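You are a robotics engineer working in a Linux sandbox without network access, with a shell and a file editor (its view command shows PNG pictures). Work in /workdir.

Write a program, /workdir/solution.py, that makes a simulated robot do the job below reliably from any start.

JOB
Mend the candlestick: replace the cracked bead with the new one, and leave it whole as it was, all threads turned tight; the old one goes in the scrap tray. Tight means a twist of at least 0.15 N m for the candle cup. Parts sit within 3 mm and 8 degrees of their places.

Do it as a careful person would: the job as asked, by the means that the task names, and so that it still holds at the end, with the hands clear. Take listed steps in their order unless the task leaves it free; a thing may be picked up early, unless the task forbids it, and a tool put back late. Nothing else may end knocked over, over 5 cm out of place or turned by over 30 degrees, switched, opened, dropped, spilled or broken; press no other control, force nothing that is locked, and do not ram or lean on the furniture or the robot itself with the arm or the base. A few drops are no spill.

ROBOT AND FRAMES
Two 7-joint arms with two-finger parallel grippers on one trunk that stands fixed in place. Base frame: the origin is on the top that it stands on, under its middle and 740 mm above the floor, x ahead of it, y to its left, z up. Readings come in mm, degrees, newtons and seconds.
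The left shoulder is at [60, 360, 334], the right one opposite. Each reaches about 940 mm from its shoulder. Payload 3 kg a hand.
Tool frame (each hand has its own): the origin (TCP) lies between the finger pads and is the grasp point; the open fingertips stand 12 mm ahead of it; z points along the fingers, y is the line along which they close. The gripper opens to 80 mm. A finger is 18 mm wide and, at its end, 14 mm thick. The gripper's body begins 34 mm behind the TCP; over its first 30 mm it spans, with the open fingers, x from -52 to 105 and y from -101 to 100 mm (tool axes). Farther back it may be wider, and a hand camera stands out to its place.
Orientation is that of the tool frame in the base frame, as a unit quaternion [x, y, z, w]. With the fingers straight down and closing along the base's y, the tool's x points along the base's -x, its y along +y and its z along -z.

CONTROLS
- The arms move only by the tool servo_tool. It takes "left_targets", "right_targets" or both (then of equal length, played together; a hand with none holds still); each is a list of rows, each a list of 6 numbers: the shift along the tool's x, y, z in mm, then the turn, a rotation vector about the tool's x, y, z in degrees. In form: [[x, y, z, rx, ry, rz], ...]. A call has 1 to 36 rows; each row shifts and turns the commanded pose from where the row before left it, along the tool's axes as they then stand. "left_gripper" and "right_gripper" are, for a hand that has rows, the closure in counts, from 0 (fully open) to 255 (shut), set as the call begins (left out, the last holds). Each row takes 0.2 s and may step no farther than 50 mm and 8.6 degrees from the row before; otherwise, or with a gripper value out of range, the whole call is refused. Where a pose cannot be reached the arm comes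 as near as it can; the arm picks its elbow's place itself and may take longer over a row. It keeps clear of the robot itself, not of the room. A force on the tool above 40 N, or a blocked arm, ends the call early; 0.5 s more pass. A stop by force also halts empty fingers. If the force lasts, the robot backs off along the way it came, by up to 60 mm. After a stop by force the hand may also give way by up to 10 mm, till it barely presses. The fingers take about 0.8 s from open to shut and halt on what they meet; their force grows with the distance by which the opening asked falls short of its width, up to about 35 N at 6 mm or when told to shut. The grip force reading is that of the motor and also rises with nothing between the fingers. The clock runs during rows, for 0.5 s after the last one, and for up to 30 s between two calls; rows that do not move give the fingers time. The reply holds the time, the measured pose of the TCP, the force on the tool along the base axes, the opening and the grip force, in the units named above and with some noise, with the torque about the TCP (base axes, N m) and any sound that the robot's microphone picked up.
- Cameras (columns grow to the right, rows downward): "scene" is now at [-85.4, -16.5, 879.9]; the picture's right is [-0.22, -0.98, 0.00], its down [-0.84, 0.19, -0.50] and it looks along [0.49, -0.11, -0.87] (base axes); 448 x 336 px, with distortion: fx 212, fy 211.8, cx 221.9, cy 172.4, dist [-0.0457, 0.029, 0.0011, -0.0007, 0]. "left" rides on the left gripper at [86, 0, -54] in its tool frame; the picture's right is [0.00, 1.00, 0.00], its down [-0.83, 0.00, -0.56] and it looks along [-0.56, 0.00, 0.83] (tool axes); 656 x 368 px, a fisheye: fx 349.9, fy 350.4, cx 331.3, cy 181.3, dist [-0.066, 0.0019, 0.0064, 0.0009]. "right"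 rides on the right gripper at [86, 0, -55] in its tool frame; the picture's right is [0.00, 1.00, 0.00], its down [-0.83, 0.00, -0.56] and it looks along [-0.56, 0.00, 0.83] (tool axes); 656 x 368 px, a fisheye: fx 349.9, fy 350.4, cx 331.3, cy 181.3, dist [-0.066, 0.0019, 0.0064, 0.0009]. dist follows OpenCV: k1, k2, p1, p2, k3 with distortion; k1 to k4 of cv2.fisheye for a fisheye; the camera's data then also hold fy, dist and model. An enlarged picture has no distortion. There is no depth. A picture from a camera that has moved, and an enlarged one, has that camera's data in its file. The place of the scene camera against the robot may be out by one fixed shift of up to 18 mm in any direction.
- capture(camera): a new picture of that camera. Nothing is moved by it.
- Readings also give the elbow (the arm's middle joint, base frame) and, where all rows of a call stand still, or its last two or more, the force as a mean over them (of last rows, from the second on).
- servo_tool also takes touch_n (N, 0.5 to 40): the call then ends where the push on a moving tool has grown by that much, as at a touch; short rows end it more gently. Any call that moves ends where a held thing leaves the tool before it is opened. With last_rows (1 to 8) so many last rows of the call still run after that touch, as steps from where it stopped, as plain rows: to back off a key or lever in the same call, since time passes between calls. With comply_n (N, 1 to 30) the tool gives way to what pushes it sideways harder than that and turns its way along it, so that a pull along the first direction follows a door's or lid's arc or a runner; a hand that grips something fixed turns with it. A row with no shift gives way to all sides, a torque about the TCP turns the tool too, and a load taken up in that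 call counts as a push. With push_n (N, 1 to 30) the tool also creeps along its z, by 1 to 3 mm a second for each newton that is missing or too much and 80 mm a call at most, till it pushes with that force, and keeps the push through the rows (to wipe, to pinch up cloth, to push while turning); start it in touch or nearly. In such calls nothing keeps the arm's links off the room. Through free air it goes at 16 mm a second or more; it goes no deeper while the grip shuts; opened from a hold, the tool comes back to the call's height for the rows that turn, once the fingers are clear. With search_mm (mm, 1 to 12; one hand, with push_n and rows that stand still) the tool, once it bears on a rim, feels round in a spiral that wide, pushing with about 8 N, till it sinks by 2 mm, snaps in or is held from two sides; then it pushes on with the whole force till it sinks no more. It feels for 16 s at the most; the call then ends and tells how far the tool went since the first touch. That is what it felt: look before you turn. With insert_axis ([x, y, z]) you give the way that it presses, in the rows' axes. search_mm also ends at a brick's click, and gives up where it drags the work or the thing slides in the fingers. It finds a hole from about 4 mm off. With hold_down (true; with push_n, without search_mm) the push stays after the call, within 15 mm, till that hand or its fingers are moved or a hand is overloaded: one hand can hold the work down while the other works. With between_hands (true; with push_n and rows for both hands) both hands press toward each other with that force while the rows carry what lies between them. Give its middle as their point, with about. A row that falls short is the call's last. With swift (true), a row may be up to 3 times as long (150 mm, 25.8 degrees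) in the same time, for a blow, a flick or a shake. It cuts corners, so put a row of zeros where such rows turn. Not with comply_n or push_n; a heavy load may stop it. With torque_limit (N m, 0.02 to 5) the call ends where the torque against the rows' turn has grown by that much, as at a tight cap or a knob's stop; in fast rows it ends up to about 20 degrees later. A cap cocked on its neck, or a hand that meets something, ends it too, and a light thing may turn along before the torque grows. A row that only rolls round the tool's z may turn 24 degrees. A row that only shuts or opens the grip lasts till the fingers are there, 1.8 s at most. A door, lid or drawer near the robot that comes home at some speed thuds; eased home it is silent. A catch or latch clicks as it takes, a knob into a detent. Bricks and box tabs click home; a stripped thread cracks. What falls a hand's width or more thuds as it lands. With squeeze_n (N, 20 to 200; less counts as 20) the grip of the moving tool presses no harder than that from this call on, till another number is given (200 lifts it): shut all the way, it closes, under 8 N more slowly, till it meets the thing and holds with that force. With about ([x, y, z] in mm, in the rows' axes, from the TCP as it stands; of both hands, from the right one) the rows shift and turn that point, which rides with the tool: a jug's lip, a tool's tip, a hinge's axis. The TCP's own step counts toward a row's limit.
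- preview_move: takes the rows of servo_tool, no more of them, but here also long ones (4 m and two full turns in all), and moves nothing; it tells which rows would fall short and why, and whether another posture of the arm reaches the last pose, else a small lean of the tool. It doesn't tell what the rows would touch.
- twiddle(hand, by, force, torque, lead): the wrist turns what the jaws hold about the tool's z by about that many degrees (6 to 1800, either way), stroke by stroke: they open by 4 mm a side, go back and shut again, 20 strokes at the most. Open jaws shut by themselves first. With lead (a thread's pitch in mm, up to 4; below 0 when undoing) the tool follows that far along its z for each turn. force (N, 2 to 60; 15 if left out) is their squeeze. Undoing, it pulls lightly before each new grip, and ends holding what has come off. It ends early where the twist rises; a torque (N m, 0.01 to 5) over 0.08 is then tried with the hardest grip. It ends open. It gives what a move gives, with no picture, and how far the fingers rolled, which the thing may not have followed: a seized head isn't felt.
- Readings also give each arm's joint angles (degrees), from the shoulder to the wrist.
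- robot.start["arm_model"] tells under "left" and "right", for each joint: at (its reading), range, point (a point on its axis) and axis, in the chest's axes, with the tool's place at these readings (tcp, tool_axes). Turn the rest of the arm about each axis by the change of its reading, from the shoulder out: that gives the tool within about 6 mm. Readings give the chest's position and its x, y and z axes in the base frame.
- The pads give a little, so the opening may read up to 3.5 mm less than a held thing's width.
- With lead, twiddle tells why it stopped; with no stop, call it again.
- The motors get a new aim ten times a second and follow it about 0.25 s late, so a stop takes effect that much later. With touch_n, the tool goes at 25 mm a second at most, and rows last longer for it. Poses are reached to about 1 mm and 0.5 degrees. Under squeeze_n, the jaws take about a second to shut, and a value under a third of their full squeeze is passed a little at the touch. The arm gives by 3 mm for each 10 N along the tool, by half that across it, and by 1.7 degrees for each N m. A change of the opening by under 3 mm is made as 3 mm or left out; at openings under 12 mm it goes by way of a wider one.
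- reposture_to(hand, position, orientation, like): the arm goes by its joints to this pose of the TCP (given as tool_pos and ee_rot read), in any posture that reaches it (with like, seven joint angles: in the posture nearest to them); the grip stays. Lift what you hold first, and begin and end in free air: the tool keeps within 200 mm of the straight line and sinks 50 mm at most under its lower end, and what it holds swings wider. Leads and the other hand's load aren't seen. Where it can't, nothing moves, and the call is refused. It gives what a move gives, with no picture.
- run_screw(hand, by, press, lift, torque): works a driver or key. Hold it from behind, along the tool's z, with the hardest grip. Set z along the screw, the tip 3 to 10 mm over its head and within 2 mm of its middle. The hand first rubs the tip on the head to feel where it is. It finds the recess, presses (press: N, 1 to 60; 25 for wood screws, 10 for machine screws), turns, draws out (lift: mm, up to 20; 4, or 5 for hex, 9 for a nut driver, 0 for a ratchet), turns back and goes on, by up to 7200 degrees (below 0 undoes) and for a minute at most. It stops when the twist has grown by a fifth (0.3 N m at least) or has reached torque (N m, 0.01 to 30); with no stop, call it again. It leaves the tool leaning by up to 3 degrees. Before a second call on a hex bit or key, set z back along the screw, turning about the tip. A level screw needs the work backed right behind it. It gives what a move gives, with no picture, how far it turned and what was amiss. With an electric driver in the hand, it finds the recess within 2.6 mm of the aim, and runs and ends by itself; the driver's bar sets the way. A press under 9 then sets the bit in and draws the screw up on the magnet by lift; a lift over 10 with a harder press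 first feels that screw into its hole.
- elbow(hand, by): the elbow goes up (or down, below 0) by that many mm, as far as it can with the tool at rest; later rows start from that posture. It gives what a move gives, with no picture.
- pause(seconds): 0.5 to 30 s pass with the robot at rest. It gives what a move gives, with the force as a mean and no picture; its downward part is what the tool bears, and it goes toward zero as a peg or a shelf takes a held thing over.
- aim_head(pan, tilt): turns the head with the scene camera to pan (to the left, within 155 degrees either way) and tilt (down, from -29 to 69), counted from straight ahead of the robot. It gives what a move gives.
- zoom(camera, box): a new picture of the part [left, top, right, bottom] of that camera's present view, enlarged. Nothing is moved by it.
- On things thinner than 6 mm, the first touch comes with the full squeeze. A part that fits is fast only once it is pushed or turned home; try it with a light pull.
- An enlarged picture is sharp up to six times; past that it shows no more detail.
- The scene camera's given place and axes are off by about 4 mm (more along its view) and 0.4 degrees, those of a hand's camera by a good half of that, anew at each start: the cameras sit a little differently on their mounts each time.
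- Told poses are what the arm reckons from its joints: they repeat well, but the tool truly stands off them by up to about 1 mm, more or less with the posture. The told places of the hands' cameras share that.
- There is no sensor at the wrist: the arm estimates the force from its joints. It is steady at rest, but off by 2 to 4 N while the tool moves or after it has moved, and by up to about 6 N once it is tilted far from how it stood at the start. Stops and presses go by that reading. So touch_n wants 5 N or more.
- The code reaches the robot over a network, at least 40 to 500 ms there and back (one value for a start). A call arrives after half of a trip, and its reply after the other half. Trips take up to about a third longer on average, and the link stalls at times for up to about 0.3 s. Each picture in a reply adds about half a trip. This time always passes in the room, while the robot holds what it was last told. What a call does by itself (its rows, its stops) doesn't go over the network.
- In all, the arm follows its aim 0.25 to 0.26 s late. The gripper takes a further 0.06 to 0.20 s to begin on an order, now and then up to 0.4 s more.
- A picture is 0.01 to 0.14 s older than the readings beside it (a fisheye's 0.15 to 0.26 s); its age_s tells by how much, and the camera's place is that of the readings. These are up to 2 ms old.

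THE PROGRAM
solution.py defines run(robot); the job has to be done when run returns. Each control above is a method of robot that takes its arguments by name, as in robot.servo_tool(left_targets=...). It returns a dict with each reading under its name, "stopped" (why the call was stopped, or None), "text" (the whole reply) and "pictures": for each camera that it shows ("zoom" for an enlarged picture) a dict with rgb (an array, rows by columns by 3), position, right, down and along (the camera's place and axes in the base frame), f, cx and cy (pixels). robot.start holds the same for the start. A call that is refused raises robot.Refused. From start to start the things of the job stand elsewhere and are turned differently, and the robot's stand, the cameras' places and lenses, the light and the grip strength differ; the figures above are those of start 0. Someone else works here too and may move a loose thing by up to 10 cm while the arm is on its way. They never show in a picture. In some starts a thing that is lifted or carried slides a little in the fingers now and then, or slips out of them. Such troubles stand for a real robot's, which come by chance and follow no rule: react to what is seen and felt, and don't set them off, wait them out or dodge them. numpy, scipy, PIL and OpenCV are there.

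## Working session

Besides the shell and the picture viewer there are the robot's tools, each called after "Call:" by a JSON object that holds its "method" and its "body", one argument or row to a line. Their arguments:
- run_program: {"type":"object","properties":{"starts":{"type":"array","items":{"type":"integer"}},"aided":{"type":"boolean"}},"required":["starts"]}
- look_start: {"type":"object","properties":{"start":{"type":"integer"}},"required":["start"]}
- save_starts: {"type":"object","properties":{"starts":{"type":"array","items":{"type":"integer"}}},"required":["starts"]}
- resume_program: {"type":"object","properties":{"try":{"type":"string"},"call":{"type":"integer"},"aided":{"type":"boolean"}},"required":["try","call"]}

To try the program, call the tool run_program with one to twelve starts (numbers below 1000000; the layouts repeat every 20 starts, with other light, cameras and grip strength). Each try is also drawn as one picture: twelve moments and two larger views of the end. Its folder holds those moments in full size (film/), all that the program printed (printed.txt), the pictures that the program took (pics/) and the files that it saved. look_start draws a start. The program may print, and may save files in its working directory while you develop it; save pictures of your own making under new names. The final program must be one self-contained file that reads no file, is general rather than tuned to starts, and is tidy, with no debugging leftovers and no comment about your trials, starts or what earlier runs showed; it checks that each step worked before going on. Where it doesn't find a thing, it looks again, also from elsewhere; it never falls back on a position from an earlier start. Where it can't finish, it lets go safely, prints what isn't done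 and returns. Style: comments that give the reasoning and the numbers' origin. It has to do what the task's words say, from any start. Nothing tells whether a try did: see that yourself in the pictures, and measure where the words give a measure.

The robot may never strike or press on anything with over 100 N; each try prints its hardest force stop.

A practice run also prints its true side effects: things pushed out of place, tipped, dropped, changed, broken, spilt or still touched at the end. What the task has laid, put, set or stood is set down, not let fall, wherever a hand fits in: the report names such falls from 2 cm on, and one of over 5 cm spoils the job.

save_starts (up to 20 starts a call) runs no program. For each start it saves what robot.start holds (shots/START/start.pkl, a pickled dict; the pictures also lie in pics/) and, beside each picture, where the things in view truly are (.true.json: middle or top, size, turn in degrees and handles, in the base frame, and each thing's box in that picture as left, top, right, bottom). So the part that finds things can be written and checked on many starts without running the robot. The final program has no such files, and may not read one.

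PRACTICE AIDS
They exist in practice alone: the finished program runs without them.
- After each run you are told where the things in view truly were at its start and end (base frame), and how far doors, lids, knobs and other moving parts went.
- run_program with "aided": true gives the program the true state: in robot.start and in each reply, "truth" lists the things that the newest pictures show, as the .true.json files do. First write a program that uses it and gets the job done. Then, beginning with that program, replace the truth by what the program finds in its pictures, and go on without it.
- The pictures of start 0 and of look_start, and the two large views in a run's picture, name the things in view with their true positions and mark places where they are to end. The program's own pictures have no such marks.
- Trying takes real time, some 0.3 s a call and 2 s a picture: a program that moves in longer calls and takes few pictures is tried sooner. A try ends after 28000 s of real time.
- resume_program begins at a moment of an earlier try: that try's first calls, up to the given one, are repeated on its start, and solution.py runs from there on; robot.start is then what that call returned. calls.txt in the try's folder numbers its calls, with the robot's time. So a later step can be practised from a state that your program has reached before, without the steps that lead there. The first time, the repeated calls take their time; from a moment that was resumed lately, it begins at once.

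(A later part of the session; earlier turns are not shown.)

```bash
cd /workdir; cat dev/p1_vision.py dev/p2_find.py
```

```text
"""Mends the candlestick with the left arm.

The cup is unscrewed, cup and yellow bead are set aside, the cracked bead is set into the
scrap tray, and the new bead, the yellow bead and the cup go back on the rod. Each step is
chosen from where the parts were last seen, so a part that slips or is moved is simply
looked for and fetched again. Units are mm, degrees, N and N m, in the robot's base frame.
"""
from collections import namedtuple
from contextlib import suppress

import cv2
import numpy as np
from scipy.optimize import least_squares
from scipy.spatial.transform import Rotation

UP = np.array([0.0, 0.0, 1.0])


def unit(v):
    v = np.asarray(v, float)
    return v / np.linalg.norm(v, axis=-1, keepdims=True)


def turn(rotvec_degrees):
    return Rotation.from_rotvec(rotvec_degrees, degrees=True).as_matrix()


def angle(a, b):
    return np.degrees(np.arccos(np.clip(unit(a) @ unit(b), -1, 1)))


def flat(offset):
    return np.linalg.norm(np.asarray(offset)[..., :2], axis=-1)


def frame_about(axis):
    """Some right-handed frame whose z is the given axis."""
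    x = unit(np.cross(axis, [0, 1, 0] if abs(axis[1]) < 0.9 else [1, 0, 0]))
    return np.column_stack([x, np.cross(axis, x), axis])


def oval(radius, pole, half_height):
    """Profile of an ellipsoid that is cut flat at both ends."""
    lat = np.linspace(-1, 1, 17) * np.arcsin(half_height / pole)
    return list(zip(radius * np.cos(lat), pole * np.sin(lat)))


class Part:
    """A turned part: its colour class, its profile as (radius, height) from below, the height
    of its middle on the whole candlestick, and how far beyond the TCP that lies in the grip."""

    def __init__(self, name, colour, profile, seat=0.0, ahead=0.0):
        self.name, self.colour, self.seat, self.ahead = name, colour, seat, ahead
        self.profile = np.array(profile, float)
        self.radius, self.half = self.profile.max(axis=0)

    def lift(self, axis):
        """How high the middle is over what the part rests on."""
        return np.max(self.profile @ [flat(axis), -axis[2]])

    def rings(self, centre, axis):
        phi = np.radians(np.arange(0, 360, 10))
        circle = np.stack([np.cos(phi), np.sin(phi), 0 * phi], 1)
        local = self.profile[:, :1, None] * circle + self.profile[:, 1:, None] * UP
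        return centre + local @ frame_about(axis).T

    def limb(self, eye):
        """Points and outward normals of the outline seen from eye, all in the part's frame."""
        corner = np.vstack([[0, self.profile[0, 1]], self.profile, [0, self.profile[-1, 1]]])
        side = np.diff(corner, axis=0)
        normal = unit(side[:, ::-1] * [1, -1])
        rho, bearing = np.hypot(eye[0], eye[1]) + 1e-6, np.arctan2(eye[1], eye[0])
        # A face is turned to the eye where slope * cos(phi) > level.
        slope = normal[:, 0] * rho
        level = (normal * corner[:-1]).sum(1) - normal[:, 1] * eye[2]
        points, normals = [], []

        def spun(rz, phi):
            return np.stack(np.broadcast_arrays(rz[..., 0] * np.cos(phi + bearing),
                                                rz[..., 0] * np.sin(phi + bearing), rz[..., 1]), -1)

        for i in range(1, len(side)):
            if abs(level[i]) < abs(slope[i]):  # the two straight flanks of a cone or cylinder
                count = int(np.linalg.norm(side[i])) + 1
                along = corner[i] + side[i] * (np.arange(count)[:, None] + 0.5) / count
                for phi in np.array([-1, 1]) * np.arccos(level[i] / slope[i]):
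                    points.append(spun(along, phi))
                    normals.append(np.tile(spun(normal[i], phi), (count, 1)))
            if side[i - 1, 0] * side[i, 1] > side[i - 1, 1] * side[i, 0]:  # arcs of a convex edge
                phi = np.linspace(-np.pi, np.pi, int(5 * corner[i, 0]) + 8, endpoint=False)
                before, after = (slope[k] * np.cos(phi) - level[k] for k in (i - 1, i))
                on = before * after < 0
                mix = np.abs(after[on, None]) * normal[i - 1] + np.abs(before[on, None]) * normal[i]
                points.append(spun(corner[i], phi[on]))
                normals.append(spun(unit(mix), phi[on]))
        return np.vstack(points), np.vstack(normals)


# Profiles as the outlines measure in the hand camera. Heights count from the middle of a
# part, those of the foot from the table. The fingertips stand 12 mm beyond the TCP: so gripped,
# they end 2 mm over the cup's flange and 1 mm over the table beside the yellow bead.
FOOT = Part("foot", "gold", [(42, 0), (42, 3.8), (14, 12), (11, 24)])
CRACKED = Part("cracked bead", "red", oval(18.8, 17.7, 16), 90.0, 6.0)
NEW = Part("new bead", "red", oval(18.8, 17.7, 16), 90.0, 6.0)
YELLOW = Part("yellow bead", "gold", [(7.5, -12), (16.9, -0.9), (16.9, 0.9), (7.5, 12)], 118.0, 1.0)
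CUP = Part("cup", "gold", [(11.6, -19), (11.6, -7), (20.9, -4), (20.9, -2), (13.2, -2), (13.2, 19)], 149.0, 12.0)
TEAL_HEIGHT = 41.0  # the lowest bead, the only thing of its colour, marks the candlestick from afar
ROD_TOP = 139.0
TRAY = (130.0, 110.0, 22.0)  # length, width and height of either tray
TRAY_FLOOR = 4.0


def camera_axes(picture):
    return np.column_stack([picture[k] for k in ("right", "down", "along")])


class View:
    """A picture, its camera model and its colour maps."""

    def __init__(self, picture, wood=None, mount=np.zeros(6)):
        self.picture = picture
        self.remount(mount)
        self.rgb = cv2.GaussianBlur(picture["rgb"].astype(np.float32), (0, 0), 0.8)
        self.size = self.rgb.shape[:2]
        self.wood = self.table_colour() if wood is None else wood
        # Colours are taken against the table top, which removes the camera's cast; the
        # added 10 keeps the grain of dark pixels from reading as colour.
        log = np.log(self.rgb + 10) - np.log(self.wood + 10)
        self.warm, self.golden = log[..., 0] - log[..., 1], log[..., 1] - log[..., 2]
        self.masks = {"red": (self.warm > 0.4) & (self.golden < 0.25),
                      "teal": self.warm < -0.5,
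                      "gold": self.golden > 0.35}

    def remount(self, mount):
        """Corrects the told camera pose by a shift (mm) and a turn (degrees) in its own axes."""
        told = camera_axes(self.picture)
        self.eye = self.picture["position"] + told @ mount[:3]
        self.axes = told @ turn(mount[3:])

    def table_colour(self):
        x, y = np.meshgrid(np.arange(120, 420, 6), np.arange(-300, 300, 6))
        uv = self.project(np.stack([x, y, 0 * x], -1).reshape(-1, 3))
        u, v = uv[self.shows(uv)].astype(int).T
        return np.median(self.rgb[v, u], axis=0)

    def distort(self, local):
        pic = self.picture
        x, y, z = np.moveaxis(local, -1, 0)
        if pic.get("model") == "fisheye":
            r = np.hypot(x, y) + 1e-9
            t = np.minimum(np.arctan2(r, z), 1.6)
            scale = t * np.polyval([*pic["dist"][::-1], 1], t * t) / r
            x, y = x * scale, y * scale
        else:
            x, y = x / z, y / z
            if "dist" in pic:
                k1, k2, p1, p2, k3 = pic["dist"]
                r2 = x * x + y * y
                scale = np.polyval([k3, k2, k1, 1], r2)
                x, y = (x * scale + 2 * p1 * x * y + p2 * (r2 + 2 * x * x),
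                        y * scale + 2 * p2 * x * y + p1 * (r2 + 2 * y * y))
        return np.stack([pic["cx"] + pic["f"] * x, pic["cy"] + pic.get("fy", pic["f"]) * y], -1)

    def project(self, points):
        return self.distort((np.asarray(points, float) - self.eye) @ self.axes)

    def shows(self, uv, border=2):
        return ((uv >= border) & (uv < np.array(self.size[::-1]) - 1 - border)).all(-1)

    def on_level(self, uv, z):
        """Where the ray through a pixel meets the level z."""
        fit = least_squares(lambda xy: self.distort(np.array([*xy, 1.0])) - uv, [0.0, 0.0])
        ray = self.axes @ [*fit.x, 1.0]
        return self.eye + ray * (z - self.eye[2]) / min(ray[2], -1e-3)

    def sample(self, image, uv):
        uv = uv.astype(np.float32)
        return cv2.remap(image.astype(np.float32), uv[..., 0], uv[..., 1], cv2.INTER_LINEAR,
                         borderMode=cv2.BORDER_REPLICATE)

    def silhouette(self, part, centre, axis=UP):
        rings = np.round(16 * self.project(part.rings(centre, axis))).astype(np.int32)
        mask = np.zeros(self.size, np.uint8)
        for low, high in zip(rings, rings[1:]):
            cv2.fillConvexPoly(mask, cv2.convexHull(np.vstack([low, high])), 1, shift=4)
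        return mask > 0

    def edges(self, part, centre, axis, reach):
        """Looks up to reach mm across the expected outline for the edge of the part's colour.

        Returns the outline points that have such an edge (part's frame), the edge pixels,
        their normals and the share of the outline in view that they make up.
        """
        frame = frame_about(axis)
        local, outward = part.limb((self.eye - centre) @ frame)
        points = centre + local @ frame.T
        uv = self.project(points)
        normal = self.project(points + outward @ frame.T) - uv
        scale = np.median(np.linalg.norm(normal, axis=1))
        normal = unit(normal)
        outer = self.sample(self.silhouette(part, centre, axis), (uv + 2.5 * normal)[None])[0] < 0.5
        keep = outer & self.shows(uv, 4)
        local, uv, normal = local[keep], uv[keep], normal[keep]
        if len(uv) == 0:
            return local, uv, normal, 0.0
        steps = np.arange(-int(2 * reach * scale) - 7, int(2 * reach * scale) + 8) / 2
        line = uv[:, None] + steps[:, None] * normal[:, None]
        # The edge is placed on a difference of channels, which is nil on wood in light and
        # shade alike and, being linear, falls fastest on the true outline despite blur.
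        plus, minus = (0, 1) if part.colour == "red" else (1, 2)
        rgb = self.sample(self.rgb, line)
        level = rgb[..., plus] / self.wood[plus] - rgb[..., minus] / self.wood[minus]
        member = self.sample(self.masks[part.colour], line) > 0.5
        if part.colour == "gold":  # brass may glare white, over 205 where the wood has 100 to 200
            background, peak = rgb[:, -1:, 1], rgb[..., 1].max(1, keepdims=True)
            glare = np.clip((rgb[..., 1] - background) / (peak - background + 1), 0, 1)
            glare *= peak > np.maximum(205, background + 20)
            level, member = level + (0.6 - level) * glare, member | (glare > 0.5)
        fall = level[:, 3:-5] - level[:, 5:-3]
        steps = steps[4:-4]
        score = fall * (member[:, :-8] & ~member[:, 8:]) / (1 + (steps / steps[-1]) ** 2)
        best = np.clip(score.argmax(1), 2, len(steps) - 3)
        rows = np.arange(len(uv))
        found = score[rows, best] > 0.01
        near = best[:, None] + np.arange(-2, 3)
        weight = np.maximum(fall[rows[:, None], near], 1e-6) ** 3
        shift = (weight * steps[near]).sum(1) / weight.sum(1)
        return local[found], (uv + shift[:, None] * normal)[found], normal[found], found.mean()


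def fit_outlines(scene, spread, reaches=(8, 4, 2, 1)):
    """Fits parameters, starting from nought, so that outlines lie on their edges.

    scene(x) lists (view, part, centre, axis); spread is how far each parameter may be off.
    Returns the parameters and, for each entry, the share of its outline that matched.
    """
    x = np.zeros(len(spread))
    for reach in reaches:
        matches = [view.edges(part, centre, axis, reach) for view, part, centre, axis in scene(x)]
        frames = [frame_about(axis) for *_, axis in scene(x)]

        def misses(x):
            out = []
            for (view, _, centre, axis), frame, (local, uv, normal, _) in zip(scene(x), frames, matches):
                frame = turn(np.degrees(np.cross(frame[:, 2], axis))) @ frame
                out.append(((view.project(centre + local @ frame.T) - uv) * normal).sum(1))
            return out

        def cost(x):
            miss = np.concatenate(misses(x))
            # Cauchy's loss: cracks, highlights and things in front give stray edges.
            width = 0.6 * reach
            return np.append(np.sign(miss) * width * np.sqrt(np.log1p((miss / width) ** 2)), 2 * x / spread)

        x = least_squares(cost, x, x_scale=spread, max_nfev=15).x
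    shares = []
    for (view, _, centre, _), match, miss in zip(scene(x), matches, misses(x)):
        # An edge matches within 1.2 pixels or, close up, within the 0.6 mm to which the profiles are true.
        slack = max(1.2, 0.6 * view.picture["f"] / np.linalg.norm(centre - view.eye))
        shares.append(match[3] * np.mean(np.abs(miss) < slack) if len(miss) else 0.0)
    return x, shares


def blobs(view, mask, z, least, most):
    """Patches of mask on the table whose size, at height z, is that of a disc of a radius
    between least and most. Returns (place, patch) for each, the largest first."""
    count, labels, stats, middles = cv2.connectedComponentsWithStats(mask.astype(np.uint8))
    found = []
    for i in sorted(range(1, count), key=lambda i: -stats[i, cv2.CC_STAT_AREA])[:12]:
        place = view.on_level(middles[i], z)
        radius = np.sqrt(stats[i, cv2.CC_STAT_AREA] / np.pi) * np.linalg.norm(place - view.eye) / view.picture["f"]
        if least < radius < most and -50 < place[0] < 620 and -560 < place[1] < 480:
            found.append((place, labels == i))
    return found


def level_map(view, z, step, box=(60, 640, -560, 480)):
    """The picture redrawn as a map of the level z: the points, their pixels, which are in view."""
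    x, y = np.meshgrid(np.arange(box[0], box[1], step), np.arange(box[2], box[3], step), indexing="ij")
    points = np.stack([x, y, 0 * x + z], -1).astype(float)
    uv = view.project(points)
    return points, uv, view.shows(uv)


def table_edge(view):
    """The x of the table's front edge, where the pale top gives way to the darker floor."""
    points, uv, _ = level_map(view, 0, 4, (340, 680, -300, 300))
    profile = np.median(view.sample(view.rgb[..., 2], uv), axis=1)
    return points[np.argmax(profile[:-4] - profile[4:]) + 2, 0, 0]


def find_tray(view, dark, near=None, hidden=None):
    """The dark (scrap) or white (spares) tray, as (middle, yaw), or None.

    Both are greyer than the wood. A rectangle of their size, with a band of table around
    it, is slid and turned over a map of the level of half their height.
    """
    step = 4
    points, uv, seen = level_map(view, TRAY[2] / 2, step)
    light = view.rgb.sum(-1)
    light /= np.median(light[np.abs(view.warm) + np.abs(view.golden) < 0.12])
    grey = (view.warm + view.golden < -0.13) & (view.warm > -0.4)
    vote = 2 * view.sample(grey & (light < 1.05 if dark else light > 1.05), uv) - 1
    if hidden is not None:
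        seen &= view.sample(hidden, uv) < 0.5
    vote *= seen
    x, y = np.meshgrid(*[np.arange(-108, 109, step)] * 2, indexing="ij")
    best = (0.0, None)
    for yaw in range(0, 180, 6):
        c, s = np.cos(np.radians(yaw)), np.sin(np.radians(yaw))
        out = np.maximum(np.abs(c * x + s * y) - TRAY[0] / 2, np.abs(c * y - s * x) - TRAY[1] / 2)
        inside, band = out < 0, (out >= 0) & (out < 20)
        kernel = (inside / inside.sum() - band / band.sum()).astype(np.float32) / 2
        score = cv2.filter2D(vote, -1, kernel, borderType=cv2.BORDER_CONSTANT)
        if near is not None:
            score *= flat(points - near) < 170
        at = np.unravel_index(score.argmax(), score.shape)
        if score[at] > best[0]:
            best = (score[at], (points[at] * [1, 1, 0], yaw))
    return best[1] if best[0] > 0.5 else None


def tray_gap(tray, points):
    """Level distance from a tray's rim, below nought inside."""
    local = np.abs((points - tray[0]) @ turn(tray[1] * UP))
    return np.maximum(local[..., 0] - TRAY[0] / 2, local[..., 1] - TRAY[1] / 2)


def find_bore(view, part, centre):
    """The way that a bead's bore faces: where a dark disc lies in a lighter ring on the bead.

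    Returns the axis, on the camera's side, and the contrast (log of the ratio of light).
    """
    u, v = np.meshgrid(*[np.arange(-80, 81, 1.5)] * 2)
    swing = np.stack([u, v, 0 * u], -1)[np.hypot(u, v) <= 80]
    frames = frame_about(unit(view.eye - centre)) @ turn(swing)
    phi = np.radians(np.arange(0, 360, 30))
    rings = np.vstack([np.stack([r * np.cos(phi), r * np.sin(phi), 0 * phi + part.half], 1)
                       for r in (1.5, 3.2, 5.2, 6.5)])
    uv = view.project(centre + np.einsum("nij,kj->nki", frames, rings))
    light = np.log(view.sample(view.rgb[..., 0], uv) + 10)
    own = view.sample(view.masks[part.colour], uv[:, 24:]).mean(1)
    contrast = (light[:, 24:].mean(1) - light[:, :24].mean(1)) * own * view.shows(uv).all(1)
    return frames[contrast.argmax(), :, 2], contrast.max()


def loose_parts(view, hidden):
    """The parts that lie about in a view, outside the hidden pixels, as (part, place, patch)."""
    found = []
    for colour in ("red", "gold"):
        mask = cv2.morphologyEx((view.masks[colour] & ~hidden).astype(np.uint8), cv2.MORPH_CLOSE, np.ones((3, 3)))
        for place, patch in blobs(view, mask, 17, 9, 27):
            if patch[[0, -1]].any() or patch[:, [0, -1]].any():  # cut off by the picture's border
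                continue
            whole = np.zeros(view.size, np.uint8)
            cv2.drawContours(whole, cv2.findContours(patch.astype(np.uint8), cv2.RETR_EXTERNAL,
                                                     cv2.CHAIN_APPROX_SIMPLE)[0], -1, 1, cv2.FILLED)
            if colour == "gold":  # brass measures 0.15 to 0.28 warmer than the table, the yellow paint under 0.1
                part = CUP if np.median(view.warm[patch]) > 0.12 else YELLOW
            else:  # the cracks show bare wood on about a tenth of the bead
                cv2.fillConvexPoly(whole, cv2.convexHull(cv2.findNonZero(whole)), 1)
                inner = cv2.erode(whole, np.ones((5, 5))) > 0
                bare = (view.warm < 0.35) & (view.golden > -0.02) & inner
                part = CRACKED if bare.sum() > 0.025 * inner.sum() else NEW
            found.append((part, place, whole > 0))
    return found


def measure(views, part, middle, axis, spread, lean=0.0, reaches=(10, 5, 2, 1)):
    """Refines a part's middle and axis. The columns of spread say which way and how far (mm) the
    middle may be off, lean (radians) the axis. Returns both and the share matched in the last view."""
    frame = frame_about(axis)

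    def pose(x):
        return middle + spread @ x[:3], unit(frame @ [*(lean * x[3:]), 1])

    x, shares = fit_outlines(lambda x: [(view, part, *pose(x)) for view in views], np.ones(5), reaches)
    return *pose(x), shares[-1]


def rest_pose(part, sights, floor):
    """How a part lies on a level floor, from (view, patch) pairs: its middle, its axis and the
    share of its outline that bears this out."""
    def middle_of(view, mask, z):
        return view.on_level(np.argwhere(mask).mean(0)[::-1], z)

    def laid(view, patch, axis):
        """The middle that lays the outline over the patch, and how well the two then overlap."""
        z = floor + part.lift(axis)
        middle = middle_of(view, patch, z)
        middle = 2 * middle - middle_of(view, view.silhouette(part, middle, axis), z)
        shape = view.silhouette(part, middle, axis)
        return middle, (shape & patch).sum() / (shape | patch).sum()

    if part is CUP:  # it rests on its collar, on its flange and either end, or on its mouth
        axes = [UP, -UP] + [turn(way * UP) @ turn([0, tilt, 0]) @ UP for tilt in (58, 110) for way in range(0, 360, 15)]
        axis = max(axes, key=lambda axis: sum(laid(*sight, axis)[1] for sight in sights))
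    else:  # a bead's outline says little of its axis, its bore does
        axis = max((find_bore(view, part, middle_of(view, patch, floor + part.half + 1)) for view, patch in sights),
                   key=lambda bore: bore[1])[0]
        if angle(axis, UP) < 18:  # a bead that leans by under 29 degrees rocks back onto its end
            axis = UP
    lean = 0.15 if part.colour == "gold" and axis[2] < 0.99 else 0.0
    return measure([view for view, _ in sights], part, laid(*sights[-1], axis)[0], axis, np.diag([10, 10, 0.3]), lean, (5, 2, 1))
```

```bash
cd /workdir; cat dev/p3_arm.py dev/p4_job.py
```

```text
STILL = [0.0] * 6
PALM = 34.0  # the gripper's body begins this far behind the TCP
GIVE = 0.35  # arm and pads give by this many mm for each newton along the tool


class Setback(Exception):
    """A step went wrong, but may be tried again."""


class Unfinished(Exception):
    """The job cannot be finished."""


def facing(yaw, tilt=0.0):
    """Fingers down and closing level; a tilt below nought lifts the camera's side."""
    return turn(yaw * UP) @ turn([0, -tilt, 0]) @ np.diag([-1.0, 1.0, -1.0])


def yaw_of(rotation):
    return np.degrees(np.arctan2(-rotation[0, 1], rotation[1, 1]))


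def rotvec(rotation):
    return Rotation.from_matrix(rotation).as_rotvec(degrees=True)


def at_height(point, z):
    return np.append(point[:2], z)


def hand_points(opening):
    """Points on the fingers, body, camera and wrist in the tool frame, for clearance checks. The
    fingertips' way inward counts too, or a tray's wall could be gripped along with a part."""
    def box(xs, ys, zs):
        return np.array([[x, y, z] for x in xs for y in ys for z in zs], float)

    tips, roots = np.linspace(12, opening / 2 + 14, 7), opening / 2 + np.array([14, 28])
    return np.vstack([box((-9, 0, 9), [*tips, *-tips], (12, -8)), box((-10, 10), [*roots, *-roots], (-22,)),
                      box((-32, 0, 32), np.linspace(-101, 101, 13), (-PALM, -65, -100)),
                      box((-52,), (-22, 0, 22), (-54, -95)), box((60, 85, 105), (-16, 16), (-38, -70)),
                      box((-50, 0, 50), (-50, 0, 50), (-110, -160))])


def roll_rows(degrees, pace=23.5):
    """Rows about the tool's own axis; above nought is clockwise from above."""
    count = int(abs(degrees) / pace) + 1
    return [[0, 0, 0, 0, 0, degrees / count]] * count


class Arm:
    """One arm: its readings and its moves."""

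    def __init__(self, robot, side):
        self.robot, self.side = robot, side
        self.reading = dict(robot.start, stopped=None)
        self.shoulder = np.add(robot.start["chest position"], robot.start["arm_model"][side]["point"][0])

    def call(self, name, **given):
        reply = getattr(self.robot, name)(**given)
        self.reading.update(reply)
        return reply

    def read(self, name):
        return np.array(self.reading[f"{self.side}_{name}"], float)

    @property
    def position(self):
        return self.read("tool_pos")

    @property
    def rotation(self):
        return Rotation.from_quat(self.read("ee_rot")).as_matrix()

    @property
    def width(self):
        return float(self.read("gripper_width"))

    def bearing(self, point):
        return np.degrees(np.arctan2(point[1] - self.shoulder[1], point[0] - self.shoulder[0]))

    def heading(self, point=None, rotation=None):
        """The tool's yaw against the line from the shoulder, now or at a pose. It is about the
        last joint's angle, so it is wrapped opposite the middle of that joint's range."""
        if point is None:
            point, rotation = self.position, self.rotation
        return (yaw_of(rotation) - self.bearing(point) + 225) % 360 - 225

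    def play(self, rows, opening=None, **options):
        """Runs rows, 36 to a call. Returns why they were cut short, or None."""
        if opening is not None:
            options[f"{self.side}_gripper"] = int(np.clip(round(255 * (1 - opening / 80)), 0, 255))
        rows = np.asarray(rows, float).tolist()
        for first in range(0, len(rows), 36):
            reply = self.call("servo_tool", **{f"{self.side}_targets": rows[first:first + 36]}, **options)
            if reply["stopped"]:
                return reply["stopped"]
        return None

    def rows_through(self, stops, pace, swing=8):
        """Rows along straight lines. Yaw and lean change apart, so that what is held stays
        upright and the last joint never has to pass its stop."""
        point, rotation, rows = self.position, self.rotation, []
        for goal, aim in stops:
            yaws = [self.bearing(p) + self.heading(p, r) for p, r in ((point, rotation), (goal, aim))]
            lean = turn(-yaws[0] * UP) @ rotation
            change = rotvec(lean.T @ turn(-yaws[1] * UP) @ aim)
            degrees = np.hypot(yaws[1] - yaws[0], np.linalg.norm(change))
            count = int(max(np.linalg.norm(goal - point) / pace, degrees / swing)) + 1
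            step = (goal - point) / count
            for share in np.arange(1, count + 1) / count:
                then = turn((yaws[0] + share * (yaws[1] - yaws[0])) * UP) @ lean @ turn(share * change)
                rows.append([*(step @ rotation), *rotvec(rotation.T @ then)])
                rotation = then
            point = goal
        return rows

    def can_reach(self, stops):
        rows = np.array(self.rows_through(stops, 90, 24)).tolist()
        return "fall short" not in self.robot.preview_move(**{f"{self.side}_targets": rows})["text"]

    def move(self, *stops, pace=40, **options):
        """Moves through (point, rotation) stops at pace mm a row. The still row at the end
        lets the arm, which follows 0.25 s late, come to rest before it is read."""
        return self.play(self.rows_through(stops, pace) + [STILL], **options)

    def settle(self, point, rotation):
        """Takes out the millimetre or so by which a move misses."""
        for _ in range(3):
            if np.linalg.norm(point - self.position) < 0.45 and np.linalg.norm(rotvec(self.rotation.T @ rotation)) < 0.3:
                break
            self.move((point, rotation), pace=10)

    def roll_to(self, heading, **options):
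        return self.play(roll_rows(self.heading() - heading) + [STILL], **options)

    def grip(self, opening):
        return self.play([STILL], opening=opening)

    def press(self, newtons):
        """Leans on what the tool touches by so much more, through the arm's give. Under the load the
        arm also sags outward by a fifth as much, which is made up for lest it drag the foot along."""
        shift = GIVE * newtons * (unit(at_height(self.shoulder - self.position, 0)) / 5 - UP)
        return self.play([[*shift @ self.rotation, 0, 0, 0]])

    def raise_elbow(self):
        """The elbow swings aside for a cramped pose and stays there, where it may meet the room."""
        if abs(((self.read("elbow") - self.shoulder) @ turn(self.bearing(self.position) * UP))[1]) > 90:
            self.call("elbow", hand=self.side, by=200)

    def fold(self, angles):
        """Goes from the starting posture to the one with these joint angles."""
        model, chest = self.robot.start["arm_model"][self.side], self.robot.start["chest position"]
        point, rotation = self.position - chest, self.rotation
        for pivot, axis, now, then in reversed(list(zip(model["point"], model["axis"], model["at"], angles))):
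            swing = turn(np.multiply(axis, then - now))
            point, rotation = pivot + swing @ (point - pivot), swing @ rotation
        self.call("reposture_to", hand=self.side, position=(point + chest).tolist(),
                  orientation=Rotation.from_matrix(rotation).as_quat().tolist(), like=list(angles))


TRAVEL = 195.0  # TCP height at which the fingers pass over the cup, and a held cup over the rod
LOOKOUT = (260.0, -34.0)  # TCP height and tilt at which the hand camera sees 350 by 850 mm straight below it
TILTS = (-45.0, 15.0)  # between these, neither the gripper's body nor its camera meets the table
HEADINGS = range(-180, 91, 15)  # they keep the last joint 29 degrees inside its stops
OPEN = 56.0  # 7 mm a side clear of the cup's flange, and the fingers still fit into a tray

Held = namedtuple("Held", "part middle axis")  # middle and axis in the tool frame


class OutOfReach(Setback):
    """No way to hold the hand gets it to a place."""


def plumb_tilt(axis):
    """The tilt of the hand that stands an axis of the tool frame most nearly upright."""
    return -np.degrees(np.arctan2(axis[0], -axis[2]))


class Bench:
    """What is known of the table, with the ways to look at it and to move over it."""

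    def __init__(self, robot):
        self.robot, self.arm = robot, Arm(robot, "left")
        self.edge = self.stick = self.scrap = self.spares = None
        self.stack = [CRACKED, YELLOW, CUP]  # the parts on the rod that have to do with the job
        self.loose = {}  # where each part that lies about was last seen
        self.held = None
        self.wood = None
        self.mount = np.zeros(6)  # how the hand camera is off its told pose
        self.off_centre = 0.0  # where along the tool's y the pads meet
        self.shunned = []  # headings with which the present step has failed
        picture = robot.start["pictures"]["left"]
        axes = camera_axes(picture)
        self.tool_in_camera = ((self.arm.position - picture["position"]) @ axes, axes.T @ self.arm.rotation)

    # Moving

    def checked(self, stopped):
        """After a move: is the part still in the fingers, and did the hand run free?"""
        if self.held and not self.gripping():
            raise Setback(f"the {self.held.part.name} slipped from the fingers")
        if stopped:
            raise Setback(stopped)

    def gripping(self):
        """The parts are 23 to 42 mm across wherever they are gripped, the rod is 6."""
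        return 15 < self.arm.width < 46 and "left the tool" not in (self.arm.reading["stopped"] or "")

    def route(self, point, rotation):
        """The stops on the way to a pose: up, over everything and down, unless it is next door."""
        here, now = self.arm.position, self.arm.rotation
        stops = [(point, rotation)]
        if flat(point - here) > 12 or np.linalg.norm(rotvec(now.T @ rotation)) > 10:
            if point[2] < TRAVEL - 3:
                stops.insert(0, (at_height(point, TRAVEL), rotation))
            if here[2] < TRAVEL - 3:
                stops.insert(0, (at_height(here, TRAVEL), now))
        return stops

    def travel(self, point, rotation, **options):
        self.checked(self.arm.move(*self.route(point, rotation), pace=28 if self.held else 40, **options))
        if np.linalg.norm(point - self.arm.position) > 6:
            raise Setback("the arm fell short")

    def reach(self, point, rotation):
        """The last of the way down round a part: slowly, and no further if a finger lands on something."""
        self.checked(self.arm.move((point, rotation), pace=5, touch_n=10))

    def rise(self, height=TRAVEL, pace=30):
        if self.arm.position[2] < height - 3:
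            self.checked(self.arm.move((at_height(self.arm.position, height), self.arm.rotation), pace=pace))

    def clearance(self, point, rotation, but):
        """The least gap between the open hand and what stands on the table."""
        points = point + hand_points(OPEN) @ rotation.T
        posts = [(place, 22, 42) for part, place in self.loose.items() if part is not but]  # place, radius, top
        if but is not FOOT and self.stick is not None:
            posts += [(self.stick, 22, 175), (self.stick, 42, 12)]
        gaps = [np.maximum(flat(points - place) - radius, points[:, 2] - top) for place, radius, top in posts]
        gaps += [np.maximum(np.abs(tray_gap(tray, points) + 2) - 3, points[:, 2] - TRAY[2])
                 for tray in (self.scrap, self.spares) if tray]
        return np.min(gaps, initial=np.inf)

    def plan(self, middle, ahead=0.0, tilts=(0,), but=None, cost=lambda rotation: 0):
        """The tool's rotation for having middle ahead of the TCP. Room for the hand counts most, up
        to 12 mm, then the caller's cost and the order of the tilts, then an easy posture."""
        options = []
        for rank, tilt in enumerate(tilts):
            for heading in HEADINGS:
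                rotation = facing(self.arm.bearing(middle) + heading, tilt)
                point = middle - ahead * rotation[:, 2]
                gap = self.clearance(point, rotation, but)
                # The wrist, 214 mm behind the TCP, can be 260 to 800 mm from its shoulder; near either end it is awkward.
                awkward = abs(flat(point - 214 * rotation[:, 2] - self.arm.shoulder) - 530) - 180
                score = 4 * min(gap, 12) - 300 * (gap < 1) - cost(rotation) - 5 * rank - 0.2 * max(awkward, 0)
                score -= 0.04 * abs(heading - self.arm.heading()) + sum(8 * (abs(heading - h) < 40) for h in self.shunned)
                if awkward < 90:
                    options.append((score, point, rotation))
        for score, point, rotation in sorted(options, key=lambda option: -option[0]):
            # A closer look will still shift the place, so the arm must reach a little round it too.
            around = [(point + [x, y, 0], rotation) for x, y in ((10, 10), (10, -10), (-10, -10), (-10, 10))]
            if self.arm.can_reach(self.route(point, rotation) + around):
                log("plan", middle, score, self.arm.heading(middle, rotation), plumb_tilt(UP @ rotation), self.arm.read("joint angles"))
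                return rotation
        raise OutOfReach("a place is out of the arm's reach")

    def tcp_for(self, middle, rotation, ahead):
        return middle - rotation @ [0, self.off_centre, ahead]

    def free_spot(self):
        """A place on the table to set a part down, with room for the hand and in easy reach."""
        x, y = np.meshgrid(np.arange(150, self.edge - 60, 10), np.arange(-300, 280, 10))
        spots = np.stack([x, y, 0 * x], -1).reshape(-1, 3).astype(float)
        reach = flat(spots - self.arm.shoulder)
        # The hand is 100 mm wide to either side; the mast and the other shoulder are 60 and 150 in radius.
        room = [flat(spots - self.stick) - 135, reach - 350, 680 - reach, flat(spots) - 200,
                flat(spots - self.arm.shoulder * [1, -1, 1]) - 280, self.edge - 110 - spots[:, 0]]
        room += [tray_gap(tray, spots) - 55 for tray in (self.scrap, self.spares) if tray]
        room += [flat(spots - place) - 95 for place in self.loose.values()]
        score = np.minimum(room, 0).sum(0) - 0.03 * flat(spots - self.stick) + 0.04 * np.minimum(self.edge - spots[:, 0], 200)
        return spots[score.argmax()]

    # Looking

    def look(self):
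        view = View(self.arm.call("capture", camera="left")["pictures"]["left"], self.wood, self.mount)
        self.wood = view.wood
        return view

    def survey(self):
        """A first, rough plan of the table from the head; what it misses the hand looks for later."""
        whole = View(self.arm.call("capture", camera="scene")["pictures"]["scene"])
        self.edge = table_edge(whole)
        uv = whole.project([[x, y, 0] for x in (60, 560) for y in (-520, 400)])
        box = np.clip([*uv.min(0), *uv.max(0)], 0, np.tile(whole.size[::-1], 2))
        # Enlarged, since a bead is only eight pixels wide in the plain picture.
        view = View(self.arm.call("zoom", camera="scene", box=box.round().tolist())["pictures"]["zoom"], whole.wood)
        self.scrap, self.spares = find_tray(view, True), find_tray(view, False)
        for place, _ in blobs(view, view.masks["teal"], TEAL_HEIGHT, 6, 25)[:1]:
            self.stick = at_height(place, 0)
            for bead, _ in blobs(view, view.masks["red"], 20, 12, 26):
                if flat(bead - self.stick) > 60:
                    self.loose.setdefault(NEW, bead)
        log("survey", self.edge, self.stick, self.scrap, self.spares, self.loose.get(NEW))

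    def search(self, what, near, detect, yaw=None):
        """Looks till detect(view) finds something: over the place where it was last seen, then from
        higher up, then all over the table, each time both ways round. Returns the view and the find."""
        places = [np.array(place) for place in ((200, -60), (400, -200), (400, 150))]
        posts = [(place, *LOOKOUT, way) for way in (0, 90) for place in places]
        if near is not None:
            posts = [(near, TRAVEL, 0, yaw), (near, *LOOKOUT, yaw), (near, *LOOKOUT, self.arm.bearing(near))] + posts
        for place, height, tilt, way in posts:
            def askew(rotation):
                return 0 if way is None else 30 * abs(np.sin(np.radians(yaw_of(rotation) - way)))

            point = at_height(place, height)
            try:
                rotation = self.plan(point, tilts=(tilt,), cost=askew)
            except OutOfReach:
                continue
            self.travel(point, rotation)
            self.arm.raise_elbow()
            view = self.look()
            found = detect(view)
            if found:
                return view, found
            log("not seen", what, point)
        raise Unfinished(f"the {what} was not found")

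    def see_stick(self, view):
        """Measures where the foot stands; returns whether it was seen."""
        guesses = [] if self.stick is None else [(self.stick, (4, 2, 1))]
        guesses += [(at_height(place, 0), (20, 10, 4, 2, 1))
                    for place, _ in blobs(view, view.masks["teal"], TEAL_HEIGHT, 6, 28)]
        for guess, reaches in guesses:
            if view.shows(view.project(guess), 25):
                place, _, share = measure([view], FOOT, guess, UP, np.diag([30, 30, 0]), reaches=reaches)
                if share > 0.4:
                    self.stick = place
                    return True
        return False

    def watch_stick(self):
        """A view that bears out that the candlestick stands about where it stood."""
        view, before = self.look(), self.stick
        if not self.see_stick(view) or flat(self.stick - before) > 12:
            raise Setback("the candlestick is not where it stood")
        return view

    def hover(self):
        """Brings the hand over the candlestick, wherever that now stands. Returns the view from there."""
        for _ in range(4):
            view, _ = self.search("candlestick", self.stick, self.see_stick)
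            if np.linalg.norm(at_height(self.stick, TRAVEL) - self.arm.position) < 10:
                return view
        raise Setback("the hand does not get over the candlestick")

    def on_rod(self, view, part, height):
        """The height of a part's middle on the rod, or None if it isn't within 5 mm of the given one."""
        play = 0.15 if part is CUP else 0.6  # a bead's bore is 2 mm wider than the rod
        middle, _, share = measure([view], part, at_height(self.stick, height), UP, np.diag([play, play, 3]), reaches=(5, 2, 1))
        log("on_rod", part.name, middle - self.stick, share)
        return middle[2] if share > 0.35 else None

    def see_held(self, view):
        """Measures anew how the held part sits in the fingers."""
        part, middle, axis = self.held
        axes = camera_axes(view.picture)
        point, rotation = view.picture["position"] + axes @ self.tool_in_camera[0], axes @ self.tool_in_camera[1]
        guess = ([view], part, point + rotation @ middle, rotation @ axis)
        # From one view, the distance shows only in the size, and shade makes that seem smaller. So
        # the part is taken to sit as it was gripped, unless another pose fits clearly better.
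        firm = measure(*guess, rotation @ np.diag([0.05, 1, 2]), reaches=(1.5, 1))
        slid = measure(*guess, rotation @ np.diag([6, 1, 6]), 0.15 if part.colour == "gold" else 0.0)
        middle, axis, share = slid if slid[2] > firm[2] + 0.1 else firm
        log("held", part.name, *[[(m - point) @ rotation, np.degrees((a @ rotation)[:2]), s] for m, a, s in (firm, slid)])
        if share < 0.3:
            raise Setback(f"the {part.name} is not to be seen in the fingers")
        self.held = Held(part, (middle - point) @ rotation, axis @ rotation)
        if part is CUP and self.sits_well(*self.held):
            self.off_centre = self.held.middle[1]

    def sits_well(self, part, middle, axis):
        """Whether a part so held can go on the rod. The cup turns about the tool's axis, so it must
        not lean; for a bead the hand can."""
        return np.linalg.norm(middle - [0, 0, part.ahead]) < 7 and angle(axis, -UP) < (4 if part is CUP else 20)

    def floor(self, place):
        return TRAY_FLOOR * any(tray and tray_gap(tray, place) < 0 for tray in (self.scrap, self.spares))

    def sight(self, view, part):
        """A loose part's patch in a view and its pose from that alone, or None."""
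        self.see_stick(view)
        hidden = np.any([view.silhouette(piece, at_height(self.stick, piece.seat)) for piece in (FOOT, *self.stack)], axis=0)
        found = [(place, patch) for seen, place, patch in loose_parts(view, cv2.dilate(np.uint8(hidden), np.ones((7, 7))) > 0)
                 if seen is part and place[0] < self.edge]
        for place, patch in sorted(found, key=lambda find: flat(find[0] - self.arm.position)):
            # A tray that the part is in or beside may have been moved as well.
            if self.scrap and tray_gap(self.scrap, place) < 70:
                self.scrap = find_tray(view, True, self.scrap[0]) or self.scrap
            if self.spares and tray_gap(self.spares, place) < 70:
                self.spares = find_tray(view, False, self.spares[0]) or self.spares
            middle, axis, share = rest_pose(part, [(view, patch)], self.floor(place))
            log("sight", part.name, middle, axis, share)
            if share > 0.45:
                return patch, (middle, axis, share)
        return None

    def locate(self, part):
        """Finds a loose part. Returns its middle, its axis and the last view of it."""
        def find(yaw=None):
            view, (patch, pose) = self.search(part.name, self.loose.get(part), lambda view: self.sight(view, part), yaw)
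            self.loose[part] = pose[0]
            return (view, patch), pose

        sight, pose = find()
        if pose[1][2] < 0.99 or flat(pose[0] - self.arm.position) > 100:
            # One view leaves open whether a part leans toward the camera or away: look from the side too.
            first, (sight, pose) = sight, find(yaw_of(self.arm.rotation) + 90)
            both = rest_pose(part, [first, sight], self.floor(pose[0]))
            log("both", both)
            if both[2] > pose[2] - 0.1:  # else it has moved in between
                pose = both
        return pose[0], pose[1], sight[0]
```

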